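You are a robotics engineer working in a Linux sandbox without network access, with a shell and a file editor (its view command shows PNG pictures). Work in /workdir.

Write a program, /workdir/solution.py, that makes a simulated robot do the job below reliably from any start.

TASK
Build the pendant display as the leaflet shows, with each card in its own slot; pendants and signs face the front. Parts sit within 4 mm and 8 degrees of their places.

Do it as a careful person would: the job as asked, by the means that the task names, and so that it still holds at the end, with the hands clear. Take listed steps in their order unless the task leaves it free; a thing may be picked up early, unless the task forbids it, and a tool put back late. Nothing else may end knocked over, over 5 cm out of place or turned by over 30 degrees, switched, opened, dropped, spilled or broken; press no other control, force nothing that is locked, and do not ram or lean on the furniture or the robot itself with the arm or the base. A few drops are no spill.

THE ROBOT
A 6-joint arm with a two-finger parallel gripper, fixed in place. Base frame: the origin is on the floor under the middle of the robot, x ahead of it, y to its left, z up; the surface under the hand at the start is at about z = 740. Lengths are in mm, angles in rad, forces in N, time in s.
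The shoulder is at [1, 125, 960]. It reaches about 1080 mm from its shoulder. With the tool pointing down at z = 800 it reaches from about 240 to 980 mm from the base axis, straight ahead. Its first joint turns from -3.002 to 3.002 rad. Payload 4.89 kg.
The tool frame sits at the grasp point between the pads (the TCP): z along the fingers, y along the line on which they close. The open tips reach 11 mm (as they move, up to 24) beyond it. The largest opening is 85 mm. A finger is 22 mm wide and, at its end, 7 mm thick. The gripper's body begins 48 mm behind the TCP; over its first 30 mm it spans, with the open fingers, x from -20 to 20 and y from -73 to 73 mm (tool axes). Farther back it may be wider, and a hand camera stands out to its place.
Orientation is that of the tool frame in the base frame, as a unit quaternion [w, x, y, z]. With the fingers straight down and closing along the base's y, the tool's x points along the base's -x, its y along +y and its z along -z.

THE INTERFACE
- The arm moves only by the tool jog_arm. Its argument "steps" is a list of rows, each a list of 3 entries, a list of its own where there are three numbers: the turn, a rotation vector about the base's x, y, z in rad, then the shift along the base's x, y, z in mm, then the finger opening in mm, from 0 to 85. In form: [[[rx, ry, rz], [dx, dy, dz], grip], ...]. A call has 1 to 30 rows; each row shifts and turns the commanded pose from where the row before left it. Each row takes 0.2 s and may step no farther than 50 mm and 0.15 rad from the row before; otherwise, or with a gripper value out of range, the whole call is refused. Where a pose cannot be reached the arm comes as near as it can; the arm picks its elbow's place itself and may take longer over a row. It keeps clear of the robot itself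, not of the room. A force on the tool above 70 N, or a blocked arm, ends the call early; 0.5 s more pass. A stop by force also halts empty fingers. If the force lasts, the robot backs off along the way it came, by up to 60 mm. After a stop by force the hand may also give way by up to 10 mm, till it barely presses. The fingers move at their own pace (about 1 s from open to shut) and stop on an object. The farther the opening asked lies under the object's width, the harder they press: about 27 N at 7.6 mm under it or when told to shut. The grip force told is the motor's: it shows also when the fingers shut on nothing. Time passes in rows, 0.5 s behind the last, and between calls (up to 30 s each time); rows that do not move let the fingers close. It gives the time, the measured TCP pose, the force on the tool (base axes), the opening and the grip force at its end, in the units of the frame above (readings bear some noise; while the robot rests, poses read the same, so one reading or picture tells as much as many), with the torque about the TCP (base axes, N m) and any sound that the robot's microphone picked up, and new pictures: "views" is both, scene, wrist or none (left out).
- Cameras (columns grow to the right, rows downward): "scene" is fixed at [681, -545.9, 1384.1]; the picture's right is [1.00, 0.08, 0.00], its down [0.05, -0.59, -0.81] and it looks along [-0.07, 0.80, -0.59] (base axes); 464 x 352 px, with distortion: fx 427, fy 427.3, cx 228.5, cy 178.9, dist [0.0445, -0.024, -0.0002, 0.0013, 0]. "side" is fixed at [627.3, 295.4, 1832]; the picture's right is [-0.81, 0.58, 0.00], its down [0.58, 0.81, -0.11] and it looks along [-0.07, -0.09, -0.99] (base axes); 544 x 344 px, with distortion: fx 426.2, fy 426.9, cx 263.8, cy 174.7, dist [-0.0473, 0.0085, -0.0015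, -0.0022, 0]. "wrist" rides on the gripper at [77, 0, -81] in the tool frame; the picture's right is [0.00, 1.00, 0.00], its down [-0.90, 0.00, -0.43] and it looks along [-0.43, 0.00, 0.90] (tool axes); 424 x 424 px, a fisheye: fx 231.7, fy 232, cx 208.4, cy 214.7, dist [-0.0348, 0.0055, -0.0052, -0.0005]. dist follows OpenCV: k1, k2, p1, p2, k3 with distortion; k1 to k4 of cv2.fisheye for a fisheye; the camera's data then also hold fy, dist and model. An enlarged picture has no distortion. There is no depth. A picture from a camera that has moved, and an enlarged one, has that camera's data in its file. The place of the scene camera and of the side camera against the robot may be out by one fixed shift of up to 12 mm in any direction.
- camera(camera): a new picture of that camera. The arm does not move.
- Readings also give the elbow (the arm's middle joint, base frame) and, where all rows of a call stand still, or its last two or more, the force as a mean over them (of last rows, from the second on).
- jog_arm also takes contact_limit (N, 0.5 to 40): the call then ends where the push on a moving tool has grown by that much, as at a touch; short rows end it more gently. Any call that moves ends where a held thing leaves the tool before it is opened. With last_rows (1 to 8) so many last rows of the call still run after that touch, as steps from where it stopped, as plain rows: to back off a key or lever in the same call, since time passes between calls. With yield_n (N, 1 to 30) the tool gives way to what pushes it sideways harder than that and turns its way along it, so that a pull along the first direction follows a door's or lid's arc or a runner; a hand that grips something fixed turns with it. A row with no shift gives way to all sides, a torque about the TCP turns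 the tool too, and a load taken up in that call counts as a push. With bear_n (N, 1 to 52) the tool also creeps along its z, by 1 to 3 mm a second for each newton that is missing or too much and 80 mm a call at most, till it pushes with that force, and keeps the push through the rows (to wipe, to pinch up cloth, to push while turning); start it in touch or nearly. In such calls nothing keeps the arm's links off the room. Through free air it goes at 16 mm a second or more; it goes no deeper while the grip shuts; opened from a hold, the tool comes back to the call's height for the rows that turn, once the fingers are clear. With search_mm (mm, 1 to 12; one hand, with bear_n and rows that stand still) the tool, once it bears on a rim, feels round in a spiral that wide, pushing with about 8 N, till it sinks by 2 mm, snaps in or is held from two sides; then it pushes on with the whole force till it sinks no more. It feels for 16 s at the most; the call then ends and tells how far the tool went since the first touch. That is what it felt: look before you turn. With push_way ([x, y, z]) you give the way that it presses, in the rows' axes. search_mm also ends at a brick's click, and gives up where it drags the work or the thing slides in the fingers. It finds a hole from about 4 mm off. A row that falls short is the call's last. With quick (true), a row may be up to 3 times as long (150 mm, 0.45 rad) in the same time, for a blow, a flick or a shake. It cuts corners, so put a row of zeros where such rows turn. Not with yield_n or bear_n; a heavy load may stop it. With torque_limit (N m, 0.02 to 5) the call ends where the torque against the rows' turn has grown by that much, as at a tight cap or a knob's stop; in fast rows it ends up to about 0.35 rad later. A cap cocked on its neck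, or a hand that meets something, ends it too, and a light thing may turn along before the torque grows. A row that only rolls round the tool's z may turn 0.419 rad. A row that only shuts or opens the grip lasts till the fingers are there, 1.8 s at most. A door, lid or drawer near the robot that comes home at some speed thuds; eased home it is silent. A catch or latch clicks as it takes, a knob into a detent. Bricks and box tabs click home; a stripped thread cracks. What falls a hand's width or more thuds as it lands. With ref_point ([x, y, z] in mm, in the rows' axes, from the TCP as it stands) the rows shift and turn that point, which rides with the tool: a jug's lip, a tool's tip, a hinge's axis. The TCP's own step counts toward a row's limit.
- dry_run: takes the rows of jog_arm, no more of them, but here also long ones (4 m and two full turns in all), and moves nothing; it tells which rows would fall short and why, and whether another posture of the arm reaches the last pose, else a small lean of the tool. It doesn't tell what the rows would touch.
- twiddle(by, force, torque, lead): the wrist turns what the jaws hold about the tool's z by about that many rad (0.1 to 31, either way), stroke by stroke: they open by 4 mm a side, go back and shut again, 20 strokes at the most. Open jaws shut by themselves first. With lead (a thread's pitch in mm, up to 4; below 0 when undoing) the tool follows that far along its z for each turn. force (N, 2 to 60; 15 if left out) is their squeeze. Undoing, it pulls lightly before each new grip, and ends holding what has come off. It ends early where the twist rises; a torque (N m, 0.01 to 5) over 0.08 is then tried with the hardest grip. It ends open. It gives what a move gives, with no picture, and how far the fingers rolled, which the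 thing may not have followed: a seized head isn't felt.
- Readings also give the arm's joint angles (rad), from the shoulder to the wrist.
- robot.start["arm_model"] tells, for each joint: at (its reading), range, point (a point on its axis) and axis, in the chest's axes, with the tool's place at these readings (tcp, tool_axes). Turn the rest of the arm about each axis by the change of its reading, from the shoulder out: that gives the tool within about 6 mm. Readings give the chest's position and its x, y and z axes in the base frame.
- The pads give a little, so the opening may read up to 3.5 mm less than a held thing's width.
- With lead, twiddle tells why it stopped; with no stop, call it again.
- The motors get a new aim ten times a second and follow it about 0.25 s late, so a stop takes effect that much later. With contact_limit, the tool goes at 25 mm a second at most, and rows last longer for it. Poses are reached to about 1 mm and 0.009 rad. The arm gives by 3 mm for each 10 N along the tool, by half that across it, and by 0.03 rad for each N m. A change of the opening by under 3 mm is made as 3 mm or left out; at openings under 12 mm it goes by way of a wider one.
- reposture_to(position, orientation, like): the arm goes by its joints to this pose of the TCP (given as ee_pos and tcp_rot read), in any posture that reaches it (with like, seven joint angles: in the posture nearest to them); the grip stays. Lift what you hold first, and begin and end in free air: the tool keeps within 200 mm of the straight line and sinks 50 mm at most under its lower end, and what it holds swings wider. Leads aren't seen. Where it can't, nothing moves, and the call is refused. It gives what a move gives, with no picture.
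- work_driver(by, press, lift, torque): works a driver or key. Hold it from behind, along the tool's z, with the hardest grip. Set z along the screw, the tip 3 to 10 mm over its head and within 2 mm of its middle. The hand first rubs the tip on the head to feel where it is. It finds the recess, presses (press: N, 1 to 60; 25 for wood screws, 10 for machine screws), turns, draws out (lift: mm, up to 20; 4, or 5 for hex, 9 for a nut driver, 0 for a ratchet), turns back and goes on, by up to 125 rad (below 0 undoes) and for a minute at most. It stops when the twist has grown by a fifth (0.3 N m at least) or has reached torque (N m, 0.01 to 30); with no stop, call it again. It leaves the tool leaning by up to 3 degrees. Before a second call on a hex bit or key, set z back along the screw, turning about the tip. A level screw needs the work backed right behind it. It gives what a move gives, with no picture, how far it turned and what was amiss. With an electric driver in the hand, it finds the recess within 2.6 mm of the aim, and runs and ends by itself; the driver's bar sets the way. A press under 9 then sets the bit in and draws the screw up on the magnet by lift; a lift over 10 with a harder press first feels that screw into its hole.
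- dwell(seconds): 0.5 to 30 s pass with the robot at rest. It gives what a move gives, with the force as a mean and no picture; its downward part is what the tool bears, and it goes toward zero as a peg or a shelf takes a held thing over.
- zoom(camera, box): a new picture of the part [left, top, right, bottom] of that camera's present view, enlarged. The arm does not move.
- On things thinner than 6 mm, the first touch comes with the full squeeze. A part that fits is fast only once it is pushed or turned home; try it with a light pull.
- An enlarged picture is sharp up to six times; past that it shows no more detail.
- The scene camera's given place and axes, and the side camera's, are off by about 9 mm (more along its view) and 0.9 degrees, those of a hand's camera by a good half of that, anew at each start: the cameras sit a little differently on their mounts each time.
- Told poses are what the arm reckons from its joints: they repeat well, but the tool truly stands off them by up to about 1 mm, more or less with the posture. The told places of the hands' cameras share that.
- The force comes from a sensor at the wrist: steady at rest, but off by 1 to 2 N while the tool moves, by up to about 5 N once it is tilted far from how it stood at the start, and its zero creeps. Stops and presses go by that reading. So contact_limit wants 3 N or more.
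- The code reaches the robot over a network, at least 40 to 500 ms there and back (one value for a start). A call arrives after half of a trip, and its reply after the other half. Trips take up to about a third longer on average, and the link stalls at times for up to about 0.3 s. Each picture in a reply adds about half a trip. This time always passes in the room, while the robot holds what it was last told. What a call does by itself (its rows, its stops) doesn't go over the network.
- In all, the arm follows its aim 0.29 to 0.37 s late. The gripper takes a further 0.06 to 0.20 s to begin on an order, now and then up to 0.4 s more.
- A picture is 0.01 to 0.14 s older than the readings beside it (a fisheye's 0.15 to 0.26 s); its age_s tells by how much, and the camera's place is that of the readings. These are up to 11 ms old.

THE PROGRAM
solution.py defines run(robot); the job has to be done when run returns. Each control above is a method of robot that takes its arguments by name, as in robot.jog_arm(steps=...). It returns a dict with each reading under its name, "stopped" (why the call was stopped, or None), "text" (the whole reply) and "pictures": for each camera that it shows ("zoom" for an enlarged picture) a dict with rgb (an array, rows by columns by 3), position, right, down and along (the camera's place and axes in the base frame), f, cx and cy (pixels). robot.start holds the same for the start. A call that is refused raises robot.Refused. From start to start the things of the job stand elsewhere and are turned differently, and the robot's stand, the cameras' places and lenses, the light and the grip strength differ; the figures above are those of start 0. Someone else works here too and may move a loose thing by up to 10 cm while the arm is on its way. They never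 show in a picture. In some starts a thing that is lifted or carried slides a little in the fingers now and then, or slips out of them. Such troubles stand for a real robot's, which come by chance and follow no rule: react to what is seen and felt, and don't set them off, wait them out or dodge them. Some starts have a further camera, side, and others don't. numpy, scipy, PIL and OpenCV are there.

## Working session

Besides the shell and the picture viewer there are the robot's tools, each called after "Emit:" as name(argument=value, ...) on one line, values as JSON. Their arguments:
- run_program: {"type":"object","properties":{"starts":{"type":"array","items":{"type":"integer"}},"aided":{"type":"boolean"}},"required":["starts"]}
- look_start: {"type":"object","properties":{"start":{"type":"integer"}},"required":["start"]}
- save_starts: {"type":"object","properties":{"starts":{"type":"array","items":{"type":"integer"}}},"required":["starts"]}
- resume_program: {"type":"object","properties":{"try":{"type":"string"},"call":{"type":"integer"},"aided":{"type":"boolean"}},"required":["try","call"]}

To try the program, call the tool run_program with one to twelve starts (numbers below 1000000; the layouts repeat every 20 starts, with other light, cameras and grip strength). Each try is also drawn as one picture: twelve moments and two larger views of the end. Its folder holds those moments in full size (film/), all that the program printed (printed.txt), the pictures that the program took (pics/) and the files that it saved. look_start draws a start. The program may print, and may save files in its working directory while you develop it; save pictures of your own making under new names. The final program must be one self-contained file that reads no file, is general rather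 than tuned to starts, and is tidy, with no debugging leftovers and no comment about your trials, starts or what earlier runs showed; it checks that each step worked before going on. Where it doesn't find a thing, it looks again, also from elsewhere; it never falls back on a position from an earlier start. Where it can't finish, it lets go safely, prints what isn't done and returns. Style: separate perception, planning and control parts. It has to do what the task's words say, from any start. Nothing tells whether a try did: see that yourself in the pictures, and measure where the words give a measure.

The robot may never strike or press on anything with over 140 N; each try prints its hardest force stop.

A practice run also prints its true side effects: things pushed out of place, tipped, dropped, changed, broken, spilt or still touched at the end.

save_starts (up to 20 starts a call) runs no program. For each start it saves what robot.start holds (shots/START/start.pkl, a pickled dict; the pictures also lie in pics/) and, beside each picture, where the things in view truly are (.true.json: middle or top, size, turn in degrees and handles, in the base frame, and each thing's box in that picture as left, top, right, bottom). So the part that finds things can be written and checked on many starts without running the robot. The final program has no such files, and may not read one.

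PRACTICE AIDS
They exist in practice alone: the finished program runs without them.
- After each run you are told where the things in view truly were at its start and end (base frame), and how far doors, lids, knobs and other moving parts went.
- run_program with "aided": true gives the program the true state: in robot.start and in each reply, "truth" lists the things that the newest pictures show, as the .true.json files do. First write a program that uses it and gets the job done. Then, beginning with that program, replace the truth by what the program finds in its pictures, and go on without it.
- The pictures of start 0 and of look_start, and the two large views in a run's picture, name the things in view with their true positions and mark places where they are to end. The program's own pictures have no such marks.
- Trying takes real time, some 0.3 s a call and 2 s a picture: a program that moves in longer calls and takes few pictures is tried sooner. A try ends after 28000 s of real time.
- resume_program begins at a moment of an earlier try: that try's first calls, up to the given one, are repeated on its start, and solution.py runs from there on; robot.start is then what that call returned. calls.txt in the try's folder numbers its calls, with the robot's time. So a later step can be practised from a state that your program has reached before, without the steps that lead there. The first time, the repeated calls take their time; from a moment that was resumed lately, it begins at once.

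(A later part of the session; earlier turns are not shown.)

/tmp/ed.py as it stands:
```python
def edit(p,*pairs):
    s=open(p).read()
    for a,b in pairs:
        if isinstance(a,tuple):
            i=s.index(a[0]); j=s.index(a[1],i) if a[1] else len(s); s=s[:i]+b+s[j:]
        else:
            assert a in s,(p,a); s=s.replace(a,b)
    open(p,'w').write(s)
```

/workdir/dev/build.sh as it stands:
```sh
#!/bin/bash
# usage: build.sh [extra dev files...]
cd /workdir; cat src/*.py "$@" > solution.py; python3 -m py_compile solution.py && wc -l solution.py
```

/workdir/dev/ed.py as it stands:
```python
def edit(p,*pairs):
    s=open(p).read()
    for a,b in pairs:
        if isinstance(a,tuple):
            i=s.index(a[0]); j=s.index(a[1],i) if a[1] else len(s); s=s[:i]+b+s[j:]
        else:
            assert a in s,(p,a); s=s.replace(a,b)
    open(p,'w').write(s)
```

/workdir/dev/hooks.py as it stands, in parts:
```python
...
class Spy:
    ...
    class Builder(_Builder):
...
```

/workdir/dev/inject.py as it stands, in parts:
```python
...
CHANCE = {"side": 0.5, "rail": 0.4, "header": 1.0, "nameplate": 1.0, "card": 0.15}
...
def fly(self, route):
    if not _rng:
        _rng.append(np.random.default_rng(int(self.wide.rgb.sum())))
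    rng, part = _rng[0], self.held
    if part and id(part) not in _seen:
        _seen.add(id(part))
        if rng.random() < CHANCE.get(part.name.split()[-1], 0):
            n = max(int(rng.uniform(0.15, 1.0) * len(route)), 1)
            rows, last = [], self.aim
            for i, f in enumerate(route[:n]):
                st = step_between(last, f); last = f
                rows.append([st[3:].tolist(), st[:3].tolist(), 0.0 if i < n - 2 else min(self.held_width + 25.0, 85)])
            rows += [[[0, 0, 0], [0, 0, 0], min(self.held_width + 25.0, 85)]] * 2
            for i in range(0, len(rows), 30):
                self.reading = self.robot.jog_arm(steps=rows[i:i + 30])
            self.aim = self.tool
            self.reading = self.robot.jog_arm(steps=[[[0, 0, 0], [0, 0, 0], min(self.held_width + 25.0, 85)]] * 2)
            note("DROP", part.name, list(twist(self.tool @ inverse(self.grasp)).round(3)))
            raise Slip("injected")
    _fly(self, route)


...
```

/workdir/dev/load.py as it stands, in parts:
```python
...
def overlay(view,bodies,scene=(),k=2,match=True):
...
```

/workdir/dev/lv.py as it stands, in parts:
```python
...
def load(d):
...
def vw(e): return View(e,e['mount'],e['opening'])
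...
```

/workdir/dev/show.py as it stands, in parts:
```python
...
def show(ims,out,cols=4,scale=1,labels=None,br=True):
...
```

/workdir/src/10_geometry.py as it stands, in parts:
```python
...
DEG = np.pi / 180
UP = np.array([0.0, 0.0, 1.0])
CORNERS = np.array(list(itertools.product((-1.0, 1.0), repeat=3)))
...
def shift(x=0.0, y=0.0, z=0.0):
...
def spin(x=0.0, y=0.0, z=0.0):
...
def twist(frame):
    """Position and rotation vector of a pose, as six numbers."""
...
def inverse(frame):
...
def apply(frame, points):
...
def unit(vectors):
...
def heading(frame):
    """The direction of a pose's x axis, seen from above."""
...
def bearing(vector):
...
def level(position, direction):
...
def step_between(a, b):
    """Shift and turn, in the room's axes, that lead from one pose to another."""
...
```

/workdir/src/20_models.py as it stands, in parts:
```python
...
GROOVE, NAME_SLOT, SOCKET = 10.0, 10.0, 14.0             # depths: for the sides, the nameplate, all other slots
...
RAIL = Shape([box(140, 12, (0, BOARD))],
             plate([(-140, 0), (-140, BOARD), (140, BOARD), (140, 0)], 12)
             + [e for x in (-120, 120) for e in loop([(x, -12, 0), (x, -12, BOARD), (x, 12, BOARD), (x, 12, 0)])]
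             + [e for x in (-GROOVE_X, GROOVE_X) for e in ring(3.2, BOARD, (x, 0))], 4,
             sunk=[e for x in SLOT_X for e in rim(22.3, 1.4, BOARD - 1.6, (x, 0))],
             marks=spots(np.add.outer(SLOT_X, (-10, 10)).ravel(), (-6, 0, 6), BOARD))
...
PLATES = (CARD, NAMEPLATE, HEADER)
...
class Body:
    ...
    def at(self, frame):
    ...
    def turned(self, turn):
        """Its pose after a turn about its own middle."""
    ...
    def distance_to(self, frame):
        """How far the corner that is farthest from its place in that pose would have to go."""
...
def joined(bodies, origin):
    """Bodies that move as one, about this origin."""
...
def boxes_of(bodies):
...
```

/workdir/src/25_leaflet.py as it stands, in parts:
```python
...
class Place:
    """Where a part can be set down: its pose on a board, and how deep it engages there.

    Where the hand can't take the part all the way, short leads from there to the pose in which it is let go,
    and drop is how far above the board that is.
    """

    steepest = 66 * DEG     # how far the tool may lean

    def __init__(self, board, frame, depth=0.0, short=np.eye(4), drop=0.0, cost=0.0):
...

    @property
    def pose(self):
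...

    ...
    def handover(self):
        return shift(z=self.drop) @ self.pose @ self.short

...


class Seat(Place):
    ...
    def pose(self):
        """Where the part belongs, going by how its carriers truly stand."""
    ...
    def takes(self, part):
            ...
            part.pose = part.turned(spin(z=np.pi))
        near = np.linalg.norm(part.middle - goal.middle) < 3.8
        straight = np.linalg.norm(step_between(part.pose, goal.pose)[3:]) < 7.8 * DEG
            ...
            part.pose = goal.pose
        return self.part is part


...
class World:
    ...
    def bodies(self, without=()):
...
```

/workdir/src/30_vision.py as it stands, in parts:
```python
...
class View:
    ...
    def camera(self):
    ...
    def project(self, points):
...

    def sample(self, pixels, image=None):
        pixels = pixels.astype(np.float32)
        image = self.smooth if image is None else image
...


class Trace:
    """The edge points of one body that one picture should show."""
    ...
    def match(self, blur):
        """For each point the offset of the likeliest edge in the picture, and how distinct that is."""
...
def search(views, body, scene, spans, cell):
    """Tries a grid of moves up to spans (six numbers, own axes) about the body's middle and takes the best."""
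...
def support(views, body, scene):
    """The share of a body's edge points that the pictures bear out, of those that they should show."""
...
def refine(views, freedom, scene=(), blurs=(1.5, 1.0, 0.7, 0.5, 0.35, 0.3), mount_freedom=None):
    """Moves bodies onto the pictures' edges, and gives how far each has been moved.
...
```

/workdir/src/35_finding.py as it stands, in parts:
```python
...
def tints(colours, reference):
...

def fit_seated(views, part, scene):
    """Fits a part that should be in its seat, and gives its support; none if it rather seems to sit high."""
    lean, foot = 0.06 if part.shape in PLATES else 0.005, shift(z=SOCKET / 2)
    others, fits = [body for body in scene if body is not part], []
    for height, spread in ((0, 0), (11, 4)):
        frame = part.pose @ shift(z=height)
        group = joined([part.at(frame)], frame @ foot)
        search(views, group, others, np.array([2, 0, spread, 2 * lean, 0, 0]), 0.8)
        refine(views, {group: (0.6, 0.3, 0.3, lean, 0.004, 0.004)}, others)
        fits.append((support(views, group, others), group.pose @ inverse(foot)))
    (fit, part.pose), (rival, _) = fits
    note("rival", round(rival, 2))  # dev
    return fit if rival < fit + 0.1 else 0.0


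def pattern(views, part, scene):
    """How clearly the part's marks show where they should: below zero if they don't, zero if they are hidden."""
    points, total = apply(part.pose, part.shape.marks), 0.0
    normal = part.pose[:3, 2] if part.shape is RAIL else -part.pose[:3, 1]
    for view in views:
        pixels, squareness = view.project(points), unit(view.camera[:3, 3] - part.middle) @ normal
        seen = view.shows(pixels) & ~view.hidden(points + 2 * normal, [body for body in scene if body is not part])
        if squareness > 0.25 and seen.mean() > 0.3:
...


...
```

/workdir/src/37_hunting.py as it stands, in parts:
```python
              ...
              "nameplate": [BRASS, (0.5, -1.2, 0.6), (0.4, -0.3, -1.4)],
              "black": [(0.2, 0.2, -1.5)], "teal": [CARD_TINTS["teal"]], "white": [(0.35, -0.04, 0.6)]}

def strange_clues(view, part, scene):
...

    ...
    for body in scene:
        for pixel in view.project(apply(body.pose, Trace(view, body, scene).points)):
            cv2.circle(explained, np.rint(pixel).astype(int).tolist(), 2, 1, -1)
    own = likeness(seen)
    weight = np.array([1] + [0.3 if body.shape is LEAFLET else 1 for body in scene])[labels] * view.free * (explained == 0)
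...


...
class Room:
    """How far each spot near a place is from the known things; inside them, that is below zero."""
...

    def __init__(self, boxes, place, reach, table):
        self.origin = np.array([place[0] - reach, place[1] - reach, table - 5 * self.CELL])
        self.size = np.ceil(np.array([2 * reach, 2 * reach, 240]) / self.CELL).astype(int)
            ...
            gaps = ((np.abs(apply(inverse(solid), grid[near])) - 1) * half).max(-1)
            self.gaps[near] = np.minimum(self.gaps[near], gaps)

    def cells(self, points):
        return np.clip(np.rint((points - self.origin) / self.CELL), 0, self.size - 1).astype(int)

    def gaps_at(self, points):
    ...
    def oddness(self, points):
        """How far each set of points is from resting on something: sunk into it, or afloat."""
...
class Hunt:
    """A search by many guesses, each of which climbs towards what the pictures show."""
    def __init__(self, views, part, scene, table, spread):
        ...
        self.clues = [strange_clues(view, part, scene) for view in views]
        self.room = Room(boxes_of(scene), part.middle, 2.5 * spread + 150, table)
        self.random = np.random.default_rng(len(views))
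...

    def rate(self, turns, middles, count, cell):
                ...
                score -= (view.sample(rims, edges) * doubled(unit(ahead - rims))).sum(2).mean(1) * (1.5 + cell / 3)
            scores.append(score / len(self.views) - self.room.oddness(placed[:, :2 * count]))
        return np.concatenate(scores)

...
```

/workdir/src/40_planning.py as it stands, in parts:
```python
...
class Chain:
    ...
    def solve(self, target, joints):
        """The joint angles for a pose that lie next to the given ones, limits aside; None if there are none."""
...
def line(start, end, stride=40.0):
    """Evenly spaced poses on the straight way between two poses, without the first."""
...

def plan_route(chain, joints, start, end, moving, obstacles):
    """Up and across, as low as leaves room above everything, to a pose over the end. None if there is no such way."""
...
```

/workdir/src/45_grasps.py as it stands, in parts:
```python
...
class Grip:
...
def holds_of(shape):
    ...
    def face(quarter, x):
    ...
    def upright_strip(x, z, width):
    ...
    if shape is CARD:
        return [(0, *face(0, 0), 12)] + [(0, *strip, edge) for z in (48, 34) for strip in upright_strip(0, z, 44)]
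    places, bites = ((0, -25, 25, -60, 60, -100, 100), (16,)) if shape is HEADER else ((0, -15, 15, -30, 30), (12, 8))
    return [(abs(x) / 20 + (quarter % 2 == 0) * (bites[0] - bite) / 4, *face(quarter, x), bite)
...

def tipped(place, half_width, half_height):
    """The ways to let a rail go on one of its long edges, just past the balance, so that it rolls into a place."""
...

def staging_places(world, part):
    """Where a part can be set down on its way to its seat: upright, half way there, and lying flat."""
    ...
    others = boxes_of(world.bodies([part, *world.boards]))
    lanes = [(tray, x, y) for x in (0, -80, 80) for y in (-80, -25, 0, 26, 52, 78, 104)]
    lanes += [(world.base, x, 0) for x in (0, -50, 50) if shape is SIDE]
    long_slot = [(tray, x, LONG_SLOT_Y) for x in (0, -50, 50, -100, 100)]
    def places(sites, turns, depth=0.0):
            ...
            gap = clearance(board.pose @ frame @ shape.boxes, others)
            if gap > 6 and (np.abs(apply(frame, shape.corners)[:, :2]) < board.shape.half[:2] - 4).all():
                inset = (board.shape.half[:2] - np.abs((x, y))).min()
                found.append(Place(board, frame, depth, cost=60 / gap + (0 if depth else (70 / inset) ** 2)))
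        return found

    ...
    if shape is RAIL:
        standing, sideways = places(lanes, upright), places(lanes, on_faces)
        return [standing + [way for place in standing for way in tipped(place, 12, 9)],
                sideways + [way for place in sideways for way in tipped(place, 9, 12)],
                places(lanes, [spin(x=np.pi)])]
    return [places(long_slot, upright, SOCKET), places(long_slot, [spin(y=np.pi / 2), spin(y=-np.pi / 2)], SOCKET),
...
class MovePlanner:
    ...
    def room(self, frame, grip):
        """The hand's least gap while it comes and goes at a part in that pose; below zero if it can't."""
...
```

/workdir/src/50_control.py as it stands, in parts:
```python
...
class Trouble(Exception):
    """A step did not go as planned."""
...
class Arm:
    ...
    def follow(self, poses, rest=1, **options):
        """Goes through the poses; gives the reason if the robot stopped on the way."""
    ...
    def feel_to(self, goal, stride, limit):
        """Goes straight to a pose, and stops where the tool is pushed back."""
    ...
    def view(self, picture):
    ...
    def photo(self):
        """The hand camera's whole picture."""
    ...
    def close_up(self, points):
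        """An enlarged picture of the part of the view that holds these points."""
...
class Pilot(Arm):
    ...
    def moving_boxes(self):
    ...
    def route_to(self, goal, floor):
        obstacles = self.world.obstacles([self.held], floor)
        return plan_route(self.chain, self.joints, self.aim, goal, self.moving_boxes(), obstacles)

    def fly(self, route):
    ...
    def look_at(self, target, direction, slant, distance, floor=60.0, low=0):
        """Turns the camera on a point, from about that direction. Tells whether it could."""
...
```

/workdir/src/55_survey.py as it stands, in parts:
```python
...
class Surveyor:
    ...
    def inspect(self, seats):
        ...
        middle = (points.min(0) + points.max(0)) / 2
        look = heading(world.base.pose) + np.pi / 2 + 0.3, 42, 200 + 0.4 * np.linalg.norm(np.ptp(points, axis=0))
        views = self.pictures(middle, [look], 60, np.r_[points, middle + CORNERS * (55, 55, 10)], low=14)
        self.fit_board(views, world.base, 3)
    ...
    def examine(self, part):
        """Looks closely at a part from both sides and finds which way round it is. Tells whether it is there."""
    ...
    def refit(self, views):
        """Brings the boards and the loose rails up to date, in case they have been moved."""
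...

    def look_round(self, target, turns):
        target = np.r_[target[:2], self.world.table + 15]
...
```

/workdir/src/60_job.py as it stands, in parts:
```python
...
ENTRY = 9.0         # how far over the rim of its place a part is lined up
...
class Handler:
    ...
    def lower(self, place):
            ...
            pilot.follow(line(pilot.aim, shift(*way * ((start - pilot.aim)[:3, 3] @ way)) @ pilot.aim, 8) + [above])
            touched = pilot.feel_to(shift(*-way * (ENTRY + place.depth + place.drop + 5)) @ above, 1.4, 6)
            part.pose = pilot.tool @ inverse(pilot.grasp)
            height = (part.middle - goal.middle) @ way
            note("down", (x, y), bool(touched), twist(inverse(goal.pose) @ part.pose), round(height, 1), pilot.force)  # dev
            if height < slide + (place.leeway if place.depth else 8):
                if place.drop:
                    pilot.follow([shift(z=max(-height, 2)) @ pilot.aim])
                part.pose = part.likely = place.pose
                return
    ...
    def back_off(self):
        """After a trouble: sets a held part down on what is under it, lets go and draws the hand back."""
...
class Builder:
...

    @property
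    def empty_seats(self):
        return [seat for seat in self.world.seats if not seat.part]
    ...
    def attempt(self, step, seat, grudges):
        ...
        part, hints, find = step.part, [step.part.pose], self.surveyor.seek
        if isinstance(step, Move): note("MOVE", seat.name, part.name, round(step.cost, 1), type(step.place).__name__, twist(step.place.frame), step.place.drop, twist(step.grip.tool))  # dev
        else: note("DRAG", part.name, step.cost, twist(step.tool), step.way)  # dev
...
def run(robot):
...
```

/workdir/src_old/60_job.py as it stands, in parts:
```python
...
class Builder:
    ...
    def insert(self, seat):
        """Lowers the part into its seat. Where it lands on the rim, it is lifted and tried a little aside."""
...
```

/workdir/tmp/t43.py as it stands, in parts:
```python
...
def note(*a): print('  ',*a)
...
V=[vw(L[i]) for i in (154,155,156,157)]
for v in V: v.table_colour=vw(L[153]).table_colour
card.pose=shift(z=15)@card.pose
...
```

```bash
cd /workdir && cat > tmp/e1.py <<'E'
import sys; sys.path.insert(0,'dev')
from ed import edit
edit('src/30_vision.py',
("""    def sample(self, pixels, image=None):
""",'''    def borrow_table_colour(self, whole):
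        """An enlarged picture may show no table; it learns its colour from the whole picture of the same view."""
        pixels = np.argwhere(self.free)[None, ::37, ::-1]
        rays = np.dstack([(pixels - self.centre) / self.focal, np.ones(pixels.shape[:2])])
        own, other = self.sample(pixels)[0], whole.sample(whole.project(apply(self.camera, 300 * rays)))[0]
        self.table_colour = whole.table_colour * np.median((own + 2) / (other + 2), 0)

    def sample(self, pixels, image=None):
'''))
edit('src/37_hunting.py',
("""        for pixel in view.project(apply(body.pose, Trace(view, body, scene).points)):
            cv2.circle(explained, np.rint(pixel).astype(int).tolist(), 2, 1, -1)
""","""        radius = max(2, round(2.6 * view.focal[0] / np.linalg.norm(view.camera[:3, 3] - body.middle)))
        for pixel in view.project(apply(body.pose, Trace(view, body, scene).points)):
            cv2.circle(explained, np.rint(pixel).astype(int).tolist(), radius, 1, -1)
"""),
("""            scores.append(score / len(self.views) - self.room.oddness(placed[:, :2 * count]))
""","""            astray = ((places - self.part.middle)[:, :2] ** 2).sum(1) / self.spread ** 2
            scores.append(score / len(self.views) - self.room.oddness(placed[:, :2 * count]) - 0.05 * astray)
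"""))

edit('src/25_leaflet.py',
(("    Where the hand can't take the part all the way","    @property\n    def pose"),
'''    Where the hand can't take the part all the way, short leads from there to the pose in which it is let go.
    """

    steepest = 66 * DEG     # how far the tool may lean

    def __init__(self, board, frame, depth=0.0, short=np.eye(4), cost=0.0):
        self.board, self.frame, self.depth, self.short, self.cost = board, frame, depth, short, cost
        self.leeway = max(depth - 4.5, 0.4 * depth)     # a part that stops no higher than this is in

'''),
("return shift(z=self.drop) @ self.pose @ self.short","return self.pose @ self.short"),
(("        near = np.linalg.norm(part.middle - goal.middle) < 3.8","        return self.part is part"),
'''        near = np.linalg.norm(part.middle - goal.middle) < (3.8 if part.shape in PLATES else 2.8)
        straight = np.linalg.norm(step_between(part.pose, goal.pose)[3:]) < (7.8 if part.shape in PLATES else 1.5) * DEG
        self.part = part if part.name == self.kind and near and straight else None
        if self.part:
            play = 0.7 * (part.shape is RAIL)
            part.pose = goal.pose @ shift(np.clip((inverse(goal.pose) @ part.pose)[0, 3], -play, play))
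'''))
edit('src/45_grasps.py',
(("def tipped(","def staging_places"),
'''def tipped(place, half_width, half_height, past):
    """The ways to let a rail go on one of its long edges, that far past the balance, so that it rolls into a place."""
    angle, rest = np.arctan2(half_width, half_height) - past, place.pose
    for side in (-1, 1):
        edge = level(apply(rest, RAIL.middle), heading(rest)) @ shift(0, side * half_width, -half_height)
        short = inverse(rest) @ edge @ spin(x=-side * angle) @ inverse(edge) @ rest
        yield Place(place.board, place.frame, short=short, cost=place.cost)


'''),
("""    lanes = [(tray, x, y) for x in (0, -80, 80) for y in (-80, -25, 0, 26, 52, 78, 104)]
""","""    sideways = 50 if shape is RAIL else 80
    lanes = [(tray, x, y) for x in (0, -sideways, sideways) for y in (-80, -25, 0, 26, 52, 78, 104)]
"""),
("""            if gap > 6 and (np.abs(apply(frame, shape.corners)[:, :2]) < board.shape.half[:2] - 4).all():
                inset = (board.shape.half[:2] - np.abs((x, y))).min()
                found.append(Place(board, frame, depth, cost=60 / gap + (0 if depth else (70 / inset) ** 2)))
""","""            beyond = np.abs(apply(frame, shape.corners)[:, :2]).max(0) - board.shape.half[:2] + 4
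            if gap > 6 and beyond[1] < 0 and beyond[0] < 45 * (shape is RAIL):
                inset = (board.shape.half[:2] - np.abs((x, y))).min()
                cost = 60 / gap + 2 * (beyond[0] > 0) + (0 if depth else (70 / inset) ** 2)
                found.append(Place(board, frame, depth, cost=cost))
"""),
("""        standing, sideways = places(lanes, upright), places(lanes, on_faces)
        return [standing + [way for place in standing for way in tipped(place, 12, 9)],
                sideways + [way for place in sideways for way in tipped(place, 9, 12)],
""","""        standing, lying = places(lanes, upright), places(lanes, on_faces)
        return [standing + [way for place in standing for way in tipped(place, 12, 9, 15 * DEG)],
                lying + [way for place in lying for way in tipped(place, 9, 12, 11 * DEG)],
"""))
edit('src/40_planning.py',
("def plan_route(chain,","""def drawn_in(chain, frame):
    \"\"\"A pose that lies a little nearer to the shoulder, if this one is so far out that the arm can't rise there.\"\"\"
    outward = (frame[:3, 3] - chain.points[0]) * (1, 1, 0)
    return [shift(*-110 * unit(outward)) @ frame] if np.linalg.norm(outward) > 780 else []


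def plan_legs(chain, joints, start, end, moving, high, low):
    \"\"\"A route that clears the obstacles high; near the end of the arm's reach, the obstacles low will do.\"\"\"
    first, last = drawn_in(chain, start), drawn_in(chain, end)
    for before, after in {(0, 0): 0, (len(first), 0): 0, (0, len(last)): 0, (len(first), len(last)): 0}:
        route, angles = [start], joints
        for goal, obstacles in [(f, low) for f in first[:before]] + [(f, high) for f in last[:after] or [end]] + [(end, low)] * after:
            leg = plan_route(chain, angles, route[-1], goal, moving, obstacles)
            if not leg:
                break
            route, angles = route + leg, functools.reduce(lambda angles, frame: chain.solve(frame, angles), leg, angles)
        else:
            return route[1:]
    return None


def plan_route(chain,"""))
edit('src/50_control.py',
("""        obstacles = self.world.obstacles([self.held], floor)
        return plan_route(self.chain, self.joints, self.aim, goal, self.moving_boxes(), obstacles)
""","""        high, low = (self.world.obstacles([self.held], height) for height in (floor, 25))
        return plan_legs(self.chain, self.joints, self.aim, goal, self.moving_boxes(), high, low)
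"""))
edit('src/35_finding.py',
(("def fit_seated(","def pattern("),
'''def fit_seated(views, part, scene):
    """Fits a part that should be in its seat, but may sit high or, if it is a plate, lean. Gives its support."""
    def fit(height, spans, freedom):
        frame, foot = part.pose @ shift(z=height), shift(z=SOCKET / 2)
        group = joined([part.at(frame)], frame @ foot)
        search(views, group, others, np.array(spans), 0.8)
        refine(views, {group: freedom}, others)
        return support(views, group, others), group.pose @ inverse(foot)

    others = [body for body in scene if body is not part]
    if part.shape in PLATES:
        fits = [fit(height, (2, 0, spread, 0.12, 0, 0), (0.6, 0.3, 0.3, 0.06, 0.004, 0.004))
                for height, spread in ((0, 0), (11, 4))]
    else:
        fits = [fit(height, (0, 0, spread, 0, tilt, 0), (0.5, 0.3, 1.0, 0.005, 0.008, 0.004))
                for height, spread, tilt in ((0, 0, 0), (7, 5, 0.06))]
    note("rival", round(fits[1][0], 2))  # dev
    found, part.pose = fits[int(fits[1][0] > fits[0][0] + 0.1)]
    return found


'''))
edit('src/55_survey.py',
("""        look = heading(world.base.pose) + np.pi / 2 + 0.3, 42, 200 + 0.4 * np.linalg.norm(np.ptp(points, axis=0))
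""","""        aside = -0.8 * np.sign(seats[0].frame[0, 3]) if seats[0].kind == "side" else 0.3
        look = heading(world.base.pose) + np.pi / 2 + aside, 42, 200 + 0.4 * np.linalg.norm(np.ptp(points, axis=0))
"""),
(("    def look_round(",None),
'''    def look_round(self, target, turns, span=0.0):
        """Whole pictures of a place from several sides, and, if a span is given, enlarged ones of that much round it."""
        target, whole, enlarged = np.r_[target[:2], self.world.table + 15], [], []
        for turn, slant in turns:
            if self.pilot.look_at(target, bearing(target) + turn * DEG, slant, 330, 190, 14):
                whole.append(self.pilot.photo())
                if span:
                    enlarged.append(self.pilot.close_up(target + 20 * UP + CORNERS * (span, span, 20)))
                    enlarged[-1].borrow_table_colour(whole[-1])
        self.refit(whole)
        return whole, enlarged

    def find_again(self, part, hints):
        """Finds a part that is not where it should be, looking from ever more sides. hints are likely poses."""
        last, views, wrong = part.at(part.pose), [], []
        for spread, turns in ((60, ((-100, 30), (0, 0), (0, 35), (100, 30))), (90, ((-50, 40), (50, 40), (180, 20))),
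                              (140, ((-140, 35), (140, 35), (20, 10)))):
            part.pose = None
            whole, enlarged = self.look_round(last.middle, turns, 1.3 * spread * (part.shape.half.max() < 100))
            views = views[-2:] + whole
            for pictures, reach in ((enlarged, 0.7 * spread), (views, spread), (views, 0)):
                if len(pictures) < 2:
                    continue
                part.pose = None
                if reach:
                    guesses = Hunt(pictures, last, self.world.bodies(), self.world.table, reach).run(hints)
                guess = next((g for g in guesses if all(g.distance_to(frame) > 10 for frame in wrong)), guesses[0])
                part.pose, part.likely = guess.pose, last.pose
                if self.examine(part):
                    return
                wrong += [guess.turned(spin(*np.pi * axis)) for axis in np.eye(4)[:, :3]]
        part.pose = None
        raise Trouble(f"the {part.name} can't be found")
'''))
edit('src/60_job.py',
("""            touched = pilot.feel_to(shift(*-way * (ENTRY + place.depth + place.drop + 5)) @ above, 1.4, 6)
            part.pose = pilot.tool @ inverse(pilot.grasp)
            height = (part.middle - goal.middle) @ way
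            note("down", (x, y), bool(touched), twist(inverse(goal.pose) @ part.pose), round(height, 1), pilot.force)  # dev
            if height < slide + (place.leeway if place.depth else 8):
                if place.drop:
                    pilot.follow([shift(z=max(-height, 2)) @ pilot.aim])
""","""            for limit in (6, 18):
                touched = pilot.feel_to(shift(*-way * (ENTRY + place.depth + 5)) @ above, 1.4, limit)
                part.pose = pilot.tool @ inverse(pilot.grasp)
                height = (part.middle - goal.middle) @ way
                note("down", (x, y), bool(touched), twist(inverse(goal.pose) @ part.pose), round(height, 1), pilot.force)  # dev
                if part.shape in PLATES or not 1.8 < height < place.depth - 2:
                    break
            if height < slide + (place.leeway if place.depth else 8):
"""),
("step.place.drop, ","")
)
E
python3 tmp/e1.py; sed -i 's/for v in V: v.table_colour=vw(L\[153\]).table_colour/for v in V: v.table_colour=vw(L[153]).table_colour*np.array([1.4,1.4,1.45])/; s/^for d in (.*$/for d in ():/' tmp/t43.py; python3 tmp/t43.py; sed -i 's/\.drop/.depth/g' tmp/t31.py; python3 tmp/t31.py 2>&1 | cut -c1-150 | tail -40
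```

```text
   hunt [(np.float64(1.18), [712.0, -49.0, 783.0]), (np.float64(1.12), [692.0, -74.0, 783.0]), (np.float64(1.1), [710.0, -67.0, 796.0])]
10.25166392326355 [730.415 -69.58  768.649  -1.21    0.095   1.472]
174 0.1; 1512 0.6; 528 0.3; 660 0.3; 110 0.0; 
left side
   0.0s 0.2 Seat base [-130.    15.     8.     0.     0.     1.6] 10.0 w 12.0 at [20.  0. 70.] lean 0 0
  lying [1.6 0.  0. ]
   0.5s 27.1 Place base [ 0.  0. 18.  0.  0.  0.] 0.0 w 16 at [ 54.  21. 117.] lean 30 60
   0.0s 0.2 Seat base [-130.    15.     8.     0.     0.     1.6] 10.0 w 12.0 at [20.  0. 70.] lean 0 0
  lying [0.  1.6 0. ]
   0.1s 20.0 Place base [ 0.  0. 18.  0.  0.  0.] 0.0 w 12.0 at [ 3.  0. 71.] lean 45 45
   0.0s 0.2 Seat base [-130.    15.     8.     0.     0.     1.6] 10.0 w 12.0 at [20.  0. 70.] lean 0 0
bottom rail
   0.1s 0.0 Seat base [  0. -31.  32.   0.   0.   0.] 12.5 w 24.0 at [-0.  0. 29.] lean 0 0
  lying [1.6 0.  0. ]
   13.7s 33.5 Place tray [-50.  104.   18.    0.    0.    3.1] 0.0 w 18.0 at [122. -23.   9.] lean 0 52
   0.0s 0.0 Seat base [  0. -31.  32.   0.   0.   0.] 12.5 w 24.0 at [-0.  0. 29.] lean 0 0
  lying [3.1 0.  0. ]
   13.1s 30.5 Place tray [-50.  -89.   30.   -1.6  -0.   -0. ] 0.0 w 24.0 at [-126.   -0.  -12.] lean 10 64
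   4.3s 33.5 Place tray [-50. 104.  18.   0.   0.   0.] 0.0 w 18.0 at [-122.  -23.    9.] lean 0 52
   0.0s 0.0 Seat base [  0. -31.  32.   0.   0.   0.] 12.5 w 24.0 at [-0.  0. 29.] lean 0 0
black ring card
   0.0s 0.2 Seat base [-90.  41.  80.   0.   0.   0.] 14.0 w 2.0 at [-0.  0. 74.] lean 0 0
  lying [1.6 0.  0. ]
   0.1s 20.4 Place rack [ 0.  94.   4.   0.   0.   3.1] 14.0 w 44 at [ 0. 23. 63.] lean 45 45
   0.0s 0.1 Seat base [-90.  41.  80.   0.   0.   0.] 14.0 w 2.0 at [-0.  0. 74.] lean 0 0
header
   0.0s 0.3 Seat base [  0.  69. 110.   0.   0.   0.] 30.0 w 4.0 at [-0.  0. 66.] lean 0 0
  lying [1.6 0.  0. ]
   0.2s 20.8 Place tray [  29.  -103.   146.    -2.2    0.     2.2] 14.0 w 58.0 at [-17.  18.  29.] lean 60 30
   0.1s 20.5 Place tray [   0.  -103.     4.     0.     0.     3.1] 14.0 w 4.0 at [-42.   0.  67.] lean 45 45
   0.0s 0.3 Seat base [  0.  69. 110.   0.   0.   0.] 30.0 w 4.0 at [-0.  0. 66.] lean 0 0
nameplate
   0.1s 2.1 Seat base [  0. -68.   8.   0.   0.   0.] 5.5 w 3.0 at [-0.  0. 48.] lean 0 9
  lying [1.6 0.  0. ]
   0.2s 19.8 Place tray [ -16.  -103.    54.     0.     1.6    0. ] 14.0 w 32.0 at [-16.  24.  16.] lean 45 45
   0.1s 19.3 Place tray [  50. -103.    4.    0.    0.    0.] 14.0 w 3.0 at [-17.   0.  45.] lean 45 45
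   0.1s 2.0 Seat base [  0. -68.   8.   0.   0.   0.] 5.5 w 3.0 at [-0.  0. 48.] lean 0 9
```

```bash
cd /workdir && cat > tmp/t45.py <<'E'
exec(open('/workdir/dev/lv.py').read().split("if __name__")[0])
def note(*a): print('  ',*a)
L=load('runs/014_start17')
B=bodies(L[139]); card=[b for b in B if b.name=='white diamond card'][0]
scene=bodies(L[143]); tab=scene[0].pose[2,3]
V=[vw(L[i]) for i in (154,155,156,157)]
for v in V: v.table_colour=vw(L[153]).table_colour*np.array([1.4,1.4,1.45])
card.pose=shift(z=15)@card.pose
H=Hunt(V,card,scene,tab,40); g=H.run()
ims=[np.ascontiguousarray(overlay(v,[g[0]]+scene[2:3],scene,k=1)[::-1,::-1]) for v in V]
for e,c in H.clues:
    ims.append(np.uint8(np.clip(np.dstack([np.linalg.norm(e,axis=2)*255,np.maximum(c,0)*400,np.maximum(-c,0)*300]),0,255))[::-1,::-1].copy())
show(ims,'/workdir/tmp/a.png',4,0.8,list(range(8)),br=False)
E
python3 tmp/t45.py
```

```text
   hunt [(np.float64(1.18), [712.0, -49.0, 783.0]), (np.float64(1.12), [692.0, -74.0, 783.0]), (np.float64(1.1), [710.0, -67.0, 796.0])]
```

View /workdir/tmp/a.png

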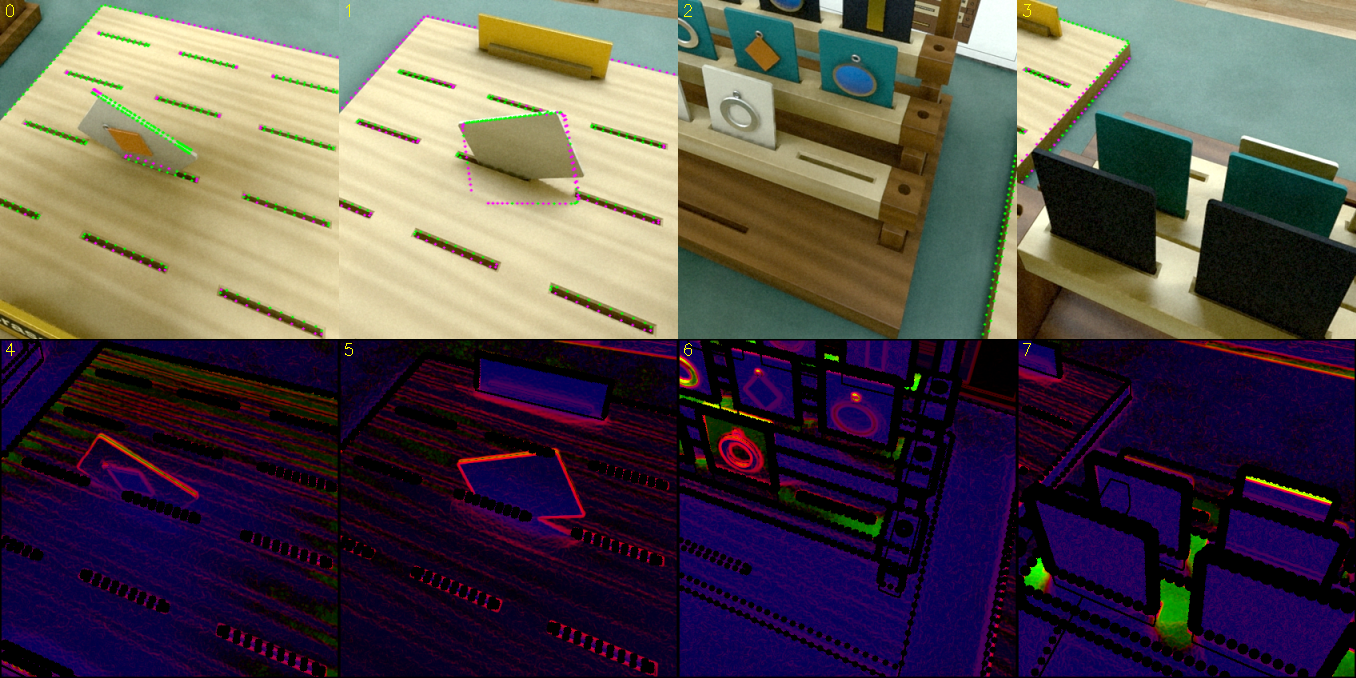

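```bash
cd /workdir && cat > tmp/e1.py <<'E'
import sys; sys.path.insert(0,'dev')
from ed import edit
edit('src/37_hunting.py',
('"white": [(0.35, -0.04, 0.6)]}','"white": [(0.35, -0.04, 0.6), (0.35, -0.1, -0.2)]}'),
("""    def __init__(self, boxes, place, reach, table):
""","""    def __init__(self, bodies, place, reach, table):
        boxes = boxes_of(bodies)
"""),
("""            self.gaps[near] = np.minimum(self.gaps[near], gaps)
""","""            self.gaps[near] = np.minimum(self.gaps[near], gaps)
        for body, depth in itertools.product(bodies, np.arange(0, SOCKET, 3)):
            slots = apply(body.pose, body.shape.points[body.shape.depths > 0] - depth * UP)
            self.gaps[tuple(self.cells(slots).T)] = 0
"""),
("Room(boxes_of(scene), part","Room(scene, part"))
E
python3 tmp/e1.py; cat >> tmp/t45.py <<'E'
print(tints(V[1].smooth[240:250,200:210].mean((0,1)),V[1].table_colour),tints(V[1].smooth[100:110,200:210].mean((0,1)),V[1].table_colour))
g=Hunt(V[:2],card,scene,tab,40).run()
E
python3 tmp/t45.py
cat > dev/cards.py <<'E'


# ---------------------------------------------------------------- dev: many card drops
CHANCE.update(side=0, rail=0, card=1.0, header=0)
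_fill = Builder.fill


def fill(self, seat):
    try:
        _fill(self, seat)
    except Trouble as t:
        note("FAILED", seat.name, t)
        print("FAILED", seat.name, t)
        self.handler.back_off()
        self.world.seats.remove(seat)
        self.world.parts[:] = [p for p in self.world.parts if p.pose is not None]
        for p in self.world.parts:
            if p.name == seat.kind and p not in self.world.built:
                p.name = "side"; self.world.in_the_way = lambda part, f=self.world.in_the_way, p=p: part is not p and f(part)


Builder.fill = fill
E
sed -i 's/^            raise Slip("injected")/            raise Slip("x")/' dev/inject.py
sed -i 's/^    try:\n        _run(spy)/X/' dev/hooks.py; cat >> dev/hooks.py <<'E'


import builtins
def print(*a):
    if not str(a[0]).endswith(": x."):
        builtins.print(*[str(x)[:90] for x in a])
E
dev/build.sh dev/hooks.py dev/inject.py dev/cards.py
```

```text
   hunt [(np.float64(1.51), [704.0, -59.0, 777.0]), (np.float64(1.24), [713.0, -51.0, 782.0]), (np.float64(1.21), [711.0, -49.0, 783.0])]
[ 0.561 -0.48  -0.353] [ 0.526 -0.184  0.374]
   hunt [(np.float64(1.91), [704.0, -59.0, 777.0]), (np.float64(1.9), [704.0, -59.0, 777.0]), (np.float64(1.67), [704.0, -59.0, 777.0])]
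2332 solution.py
```

```bash
cd /workdir && cat > tmp/e1.py <<'E'
import sys; sys.path.insert(0,'dev')
from ed import edit
edit('src/45_grasps.py',
("""        return [(0, *face(0, 0), 12)] + [(0, *strip, edge) for z in (48, 34) for strip in upright_strip(0, z, 44)]
""","""        return ([(0, *face(0, 0), 12)] + [(2, shift(22 * x, 0, 51) @ spin(y=x * np.pi / 2), 2, 12) for x in (-1, 1)]
                + [(0, *strip, edge) for z in (48, 34) for strip in upright_strip(0, z, 44)])
"""))
E
python3 tmp/e1.py; dev/build.sh dev/hooks.py dev/inject.py dev/cards.py; cat > dev/sm2.py <<'E'
import sys,re
for d in sys.argv[1:]:
    print('==',d); line=''
    for l in open(d+'/notes.txt'):
        m=re.match(r'\[(\d+)\|(\d+)\] (\S+) ?(.*)',l)
        if not m:
            if l.strip(): line+=l[:200]
            continue
        k,r=m[3],m[4]; f=[float(x) for x in re.findall(r'-?\d+\.\d*',r)]
        if k=='DROP': line+='\n%s|%s DROP %s %s'%(m[1],m[2],r.split(' [')[0],[round(x) for x in f[:3]])
        elif k=='hunt': line+=' H%.2f%s'%(f[0],str([round(x) for x in f[1:4]]).replace(' ',''))
        elif k=='examine': line+=' E%.2f'%max(f[:-6])
        elif k=='MOVE' and (line.count('\n') or 'Place' in r) and ('Place' in r or f[0]>3): line+=' M(%s %.0f)'%('P' if 'Place' in r else 'S',f[0])
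        elif k=='SEATED': line+=' ok' if f[0]>=0.45 else ' BAD%.2f'%f[0]
        elif k=='TROUBLE' and r!='x': line+='\n  %s|%s T:%s'%(m[1],m[2],r[:50])
        elif k in('FAILED','CRASH','DRAG','drag','dragged'): line+='\n  %s|%s %s %s'%(m[1],m[2],k,re.sub(' +',' ',r)[:110])
        elif k=='down' and not r.startswith('(0, 0)'): line+=' p'
    print(line)
E
```

```text
2333 solution.py
```

Emit:
run_program(starts=[2,15], aided=true)

```text
start 2: the program ran to its end; ended at 2414 s after 818 calls; force stops 0; side effects: none; picture: runs/015_start2/film.png
truly, at the start (base frame, mm): display base middle [689.0, 127.0, 749.0], turned -130.0 degrees; stepped side middle [429.0, 256.0, 810.0], turned -45.0 degrees; stepped side middle [536.0, 363.0, 810.0], turned -45.0 degrees; slotted rail middle [372.0, 420.0, 767.0], turned 45.0 degrees; slotted rail middle [409.0, 383.0, 767.0], turned 45.0 degrees; slotted rail middle [445.0, 347.0, 767.0], turned 45.0 degrees; header sign middle [518.0, 274.0, 773.0], turned -135.0 degrees; brass nameplate middle [787.0, -132.0, 773.0], turned -46.0 degrees; round pendant card middle [895.0, -28.0, 775.0], turned -46.0 degrees; bar pendant card middle [871.0, -151.0, 775.0], turned -46.0 degrees; ring pendant card middle [882.0, 61.0, 775.0], turned -46.0 degrees; diamond pendant card middle [858.0, -63.0, 775.0], turned -46.0 degrees; bar pendant card middle [770.0, -48.0, 775.0], turned -46.0 degrees; ring pendant card middle [983.0, -42.0, 775.0], turned -46.0 degrees; diamond pendant card middle [908.0, -115.0, 775.0], turned -46.0 degrees; round pendant card middle [807.0, -12.0, 775.0], turned -46.0 degrees
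truly, at the end (base frame, mm): display base middle [689.0, 127.0, 749.0], turned -130.0 degrees; stepped side middle [783.0, 217.0, 814.0], turned -130.0 degrees; stepped side middle [617.0, 17.0, 814.0], turned -130.0 degrees; slotted rail middle [721.0, 101.0, 825.0], turned 51.0 degrees; slotted rail middle [665.0, 146.0, 781.0], turned 50.0 degrees; slotted rail middle [693.0, 124.0, 803.0], turned 50.0 degrees; header sign middle [518.0, 274.0, 773.0], turned -135.0 degrees; brass nameplate middle [783.0, -120.0, 773.0], turned -57.0 degrees; round pendant card middle [907.0, -38.0, 775.0], turned -57.0 degrees; bar pendant card middle [860.0, -155.0, 775.0], turned -57.0 degrees; ring pendant card middle [912.0, 50.0, 775.0], turned -57.0 degrees; diamond pendant card middle [865.0, -66.0, 775.0], turned -57.0 degrees; bar pendant card middle [749.0, 194.0, 829.0], turned -130.0 degrees; ring pendant card middle [997.0, -66.0, 775.0], turned 123.0 degrees; diamond pendant card middle [904.0, -127.0, 775.0], turned -57.0 degrees; round pendant card middle [824.0, -6.0, 775.0], turned -57.0 degrees
FAILED black ring card there is no room to grip the black ring card
black round card: the black round card is not between the fingers.
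black round card: the black round card is not where it was.
teal bar card: the teal bar card is not where it was.
teal bar card: the teal bar card is not where it was.
teal ring card: the teal ring card is not where it was.
teal ring card: the fingers met something at the teal ring card.
teal ring card: the teal ring card is not where it was.
teal ring card: the teal ring card is not where it was.
teal ring card: the teal ring card is not where it was.
teal ring card: the teal ring card is not where it was.
teal ring card: the teal ring card is not where it was.
teal ring card: the teal ring card is not where it was.
teal ring card: the teal ring card is not where it was.
teal ring card: the teal ring card is not where it was.
teal ring card: the teal ring card is not where it was.
teal ring card: the teal ring card is not where it was.
teal ring card: the teal ring card is not where it was.
FAILED teal ring card the teal ring card does not get into its seat
teal diamond card: there is no free way for the arm.
FAILED teal diamond card the teal diamond card can't be found
teal round card: there is no free way for the arm.
FAILED teal round card the teal round card can't be found
white round card: there is no free way for the arm.
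FAILED white round card the white round card can't be found
white bar card: there is no free way for the arm.
FAILED white bar card the white bar card can't be found
white ring card: there is no free way for the arm.
FAILED white ring card the white ring card can't be found
white diamond card: there is no free way for the arm.
FAILED white diamond card the white diamond card can't be found
header: there is no free way for the arm.
FAILED header the header can't be found
nameplate: there is no free way for the arm.
FAILED nameplate the nameplate can't be found
Stopped: the black diamond card can't be found.
Not in place: black diamond card.

start 15: the program ran to its end; ended at 2025 s after 703 calls; force stops 0; side effects: none; picture: runs/015_start15/film.png
truly, at the start (base frame, mm): display base middle [631.0, 169.0, 749.0], turned -42.0 degrees; stepped side middle [396.0, 291.0, 810.0], turned -45.0 degrees; stepped side middle [503.0, 399.0, 810.0], turned -45.0 degrees; slotted rail middle [338.0, 455.0, 767.0], turned 45.0 degrees; slotted rail middle [375.0, 418.0, 767.0], turned 45.0 degrees; slotted rail middle [482.0, 237.0, 752.0], turned 48.0 degrees; header sign middle [485.0, 310.0, 773.0], turned -135.0 degrees; brass nameplate middle [752.0, -110.0, 773.0], turned -45.0 degrees; round pendant card middle [858.0, -4.0, 775.0], turned -45.0 degrees; bar pendant card middle [836.0, -128.0, 775.0], turned -45.0 degrees; ring pendant card middle [845.0, 84.0, 775.0], turned -45.0 degrees; diamond pendant card middle [822.0, -41.0, 775.0], turned -45.0 degrees; bar pendant card middle [734.0, -26.0, 775.0], turned -45.0 degrees; ring pendant card middle [946.0, -18.0, 775.0], turned -45.0 degrees; diamond pendant card middle [873.0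, -92.0, 775.0], turned -45.0 degrees; round pendant card middle [771.0, 10.0, 775.0], turned -45.0 degrees
truly, at the end (base frame, mm): display base middle [630.0, 169.0, 749.0], turned -42.0 degrees; stepped side middle [544.0, 268.0, 814.0], turned -42.0 degrees; stepped side middle [737.0, 93.0, 814.0], turned -42.0 degrees; slotted rail middle [610.0, 146.0, 781.0], turned -42.0 degrees; slotted rail middle [634.0, 173.0, 803.0], turned -42.0 degrees; slotted rail middle [658.0, 199.0, 825.0], turned -42.0 degrees; header sign middle [485.0, 310.0, 773.0], turned -135.0 degrees; brass nameplate middle [753.0, -110.0, 773.0], turned -45.0 degrees; round pendant card middle [858.0, -5.0, 775.0], turned -45.0 degrees; bar pendant card middle [836.0, -128.0, 775.0], turned -45.0 degrees; ring pendant card middle [844.0, 84.0, 775.0], turned -45.0 degrees; diamond pendant card middle [822.0, -41.0, 775.0], turned -45.0 degrees; bar pendant card middle [734.0, -27.0, 775.0], turned -45.0 degrees; ring pendant card middle [946.0, -18.0, 775.0], turned -45.0 degrees; diamond pendant card middle [873.0, -92.0, 775.0], turned -45.0 degrees; round pendant card middle [770.0, 9.0, 775.0], turned -45.0 degrees
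black ring card: the part slipped out of the fingers.
black ring card: the fingers met something at the black ring card.
black diamond card: the fingers met something at the black diamond card.
black diamond card: the fingers met something at the black diamond card.
FAILED black bar card the black bar card can't be found
teal bar card: there is no free way for the arm.
FAILED teal bar card the teal bar card can't be found
teal ring card: there is no free way for the arm.
FAILED teal ring card the teal ring card can't be found
teal diamond card: there is no free way for the arm.
FAILED teal diamond card the teal diamond card can't be found
teal round card: there is no free way for the arm.
FAILED teal round card the teal round card can't be found
white round card: there is no free way for the arm.
FAILED white round card the white round card can't be found
white bar card: there is no free way for the arm.
FAILED white bar card the white bar card can't be found
white ring card: there is no free way for the arm.
FAILED white ring card the white ring card can't be found
white diamond card: there is no free way for the arm.
FAILED white diamond card the white diamond card can't be found
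header: there is no free way for the arm.
FAILED header the header can't be found
nameplate: there is no free way for the arm.
FAILED nameplate the nameplate can't be found
Stopped: the black ring card can't be found.
Not in place: black ring card.
```

```bash
cd /workdir && python3 dev/sm2.py runs/015_*
```

```text
== runs/015_start15
 E0.87 ok ok E0.33 H1.74[738,95,818] E0.83 ok ok ok M(P 18) E0.93 ok
245|101 DROP black ring card [610, 245, 900] H1.82[625,167,815] E0.86 M(P 2)
  276|113 T:the part slipped out of the fingers H2.95[412,379,760] E0.89 M(P 2) E0.86 M(P 20) E0.89
  346|137 T:the fingers met something at the black ring card E0.63 p p p p p p p p p p p p ok
409|146 DROP black diamond card [692, 108, 901] H1.80[726,74,813] E0.87 M(P 3) E0.86 M(P 20) E0.66
  487|171 T:the fingers met something at the black diamond car E0.90
  499|174 T:the fingers met something at the black diamond car E0.65 p p ok
541|183 DROP black round card [721, 137, 901] H1.20[770,85,788] E0.87 p p ok
598|202 DROP black bar card [780, 81, 901] H1.05[832,30,779] E0.57
  617|212 DRAG black bar card -8.884691201960202 [830.374 23.178 824.811 -1.227 2.892 0. ] [55.611 57.51 0. ]
  622|212 drag [-1.3 0.2 2.2] [ 1.777 -1.337 0.459 0.004 0.002 -0.002]
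  623|212 dragged [-0.7 -0.7 -0.2] [-78.834 -1.983 1.759 0.004 0.002 -0.002] E0.32 H2.49[851,45,757] E0.79
  647|224 DRAG black bar card -6.181926226000689 [851.482 44.841 782.618 -2.229 2.214 0. ] [-54.999 -0.37 0. ]
  652|224 drag [-0.5 -0.2 2. ] [-0.05 -0.475 -1.752 0.005 -0.003 0.002]
  653|224 dragged [ 0.6 -0.4 2.5] [-0.317 54.225 -1.152 0.005 -0.003 0.002] E0.36
  660|226 FAILED black bar card the black bar card can't be found
  662|226 T:there is no free way for the arm E0.00
  664|226 FAILED teal bar card the teal bar card can't be found
  666|226 T:there is no free way for the arm E0.00
  668|226 FAILED teal ring card the teal ring card can't be found
  670|226 T:there is no free way for the arm E0.00
  672|226 FAILED teal diamond card the teal diamond card can't be found
  674|226 T:there is no free way for the arm E0.00
  676|226 FAILED teal round card the teal round card can't be found
  678|226 T:there is no free way for the arm E0.00
  680|226 FAILED white round card the white round card can't be found
  682|226 T:there is no free way for the arm E0.00
  684|226 FAILED white bar card the white bar card can't be found
  686|226 T:there is no free way for the arm E0.00
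  688|226 FAILED white ring card the white ring card can't be found
  690|226 T:there is no free way for the arm E0.00
  692|226 FAILED white diamond card the white diamond card can't be found
  694|226 T:there is no free way for the arm E0.00
  696|226 FAILED header the header can't be found
  698|226 T:there is no free way for the arm E0.00
  700|226 FAILED nameplate the nameplate can't be found BAD0.00 E0.00
== runs/015_start2
 ok ok ok ok ok
155|63 DROP black ring card [779, 169, 902] H1.17[791,160,791] E0.87
  174|73 FAILED black ring card there is no room to grip the black ring card
186|75 DROP black diamond card [787, -7, 848] H1.69[792,-33,773] E0.73 M(P 13) E0.84 ok
259|99 DROP black round card [733, 44, 903] H2.15[733,27,757] E0.74 M(P 5) E0.86 M(P 20) E0.72
  335|124 T:the black round card is not between the fingers E0.45 H1.55[935,13,778] E0.70
  362|136 T:the black round card is not where it was E0.73 ok
399|145 DROP black bar card [819, 28, 903] H1.89[829,11,771] E0.75 M(P 14) E0.64 p p p ok
  476|169 T:the teal bar card is not where it was E0.30 H1.65[785,-32,776] E0.85
  506|183 T:the teal bar card is not where it was E0.81
523|187 DROP teal bar card [752, 181, 903] H1.64[756,153,867] E0.85 ok M(S 6)
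570|204 DROP teal ring card [767, 104, 902] H2.06[780,78,754] E0.87 M(P 8) E0.76 M(P 20) E0.64 M(S 6)
  643|228 T:the teal ring card is not where it was E0.64 M(S 6)
  653|231 T:the fingers met something at the teal ring card E0.62 M(S 8)
  662|234 T:the teal ring card is not where it was E0.64 M(S 8)
  673|238 T:the teal ring card is not where it was E0.63 M(S 12)
  682|241 T:the teal ring card is not where it was E0.64 M(S 12)
  693|245 T:the teal ring card is not where it was E0.59 M(S 14)
  702|248 T:the teal ring card is not where it was E0.64 M(S 14)
  713|252 T:the teal ring card is not where it was E0.59 M(S 18)
  722|255 T:the teal ring card is not where it was E0.63 M(S 18)
  733|259 T:the teal ring card is not where it was E0.52 H1.48[995,-65,778] E0.66 M(S 20)
  757|270 T:the teal ring card is not where it was E0.56 M(S 20)
  768|274 T:the teal ring card is not where it was E0.63 M(S 24)
  777|277 T:the teal ring card is not where it was E0.64
  783|279 FAILED teal ring card the teal ring card does not get into its seat
  785|279 T:there is no free way for the arm E0.00
  787|279 FAILED teal diamond card the teal diamond card can't be found
  789|279 T:there is no free way for the arm E0.00
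  791|279 FAILED teal round card the teal round card can't be found
  793|279 T:there is no free way for the arm E0.00
  795|279 FAILED white round card the white round card can't be found
  797|279 T:there is no free way for the arm E0.00
  799|279 FAILED white bar card the white bar card can't be found
  801|279 T:there is no free way for the arm E0.00
  803|279 FAILED white ring card the white ring card can't be found
  805|279 T:there is no free way for the arm E0.00
  807|279 FAILED white diamond card the white diamond card can't be found
  809|279 T:there is no free way for the arm E0.00
  811|279 FAILED header the header can't be found
  813|279 T:there is no free way for the arm E0.00
  815|279 FAILED nameplate the nameplate can't be found BAD0.00 E0.00
```

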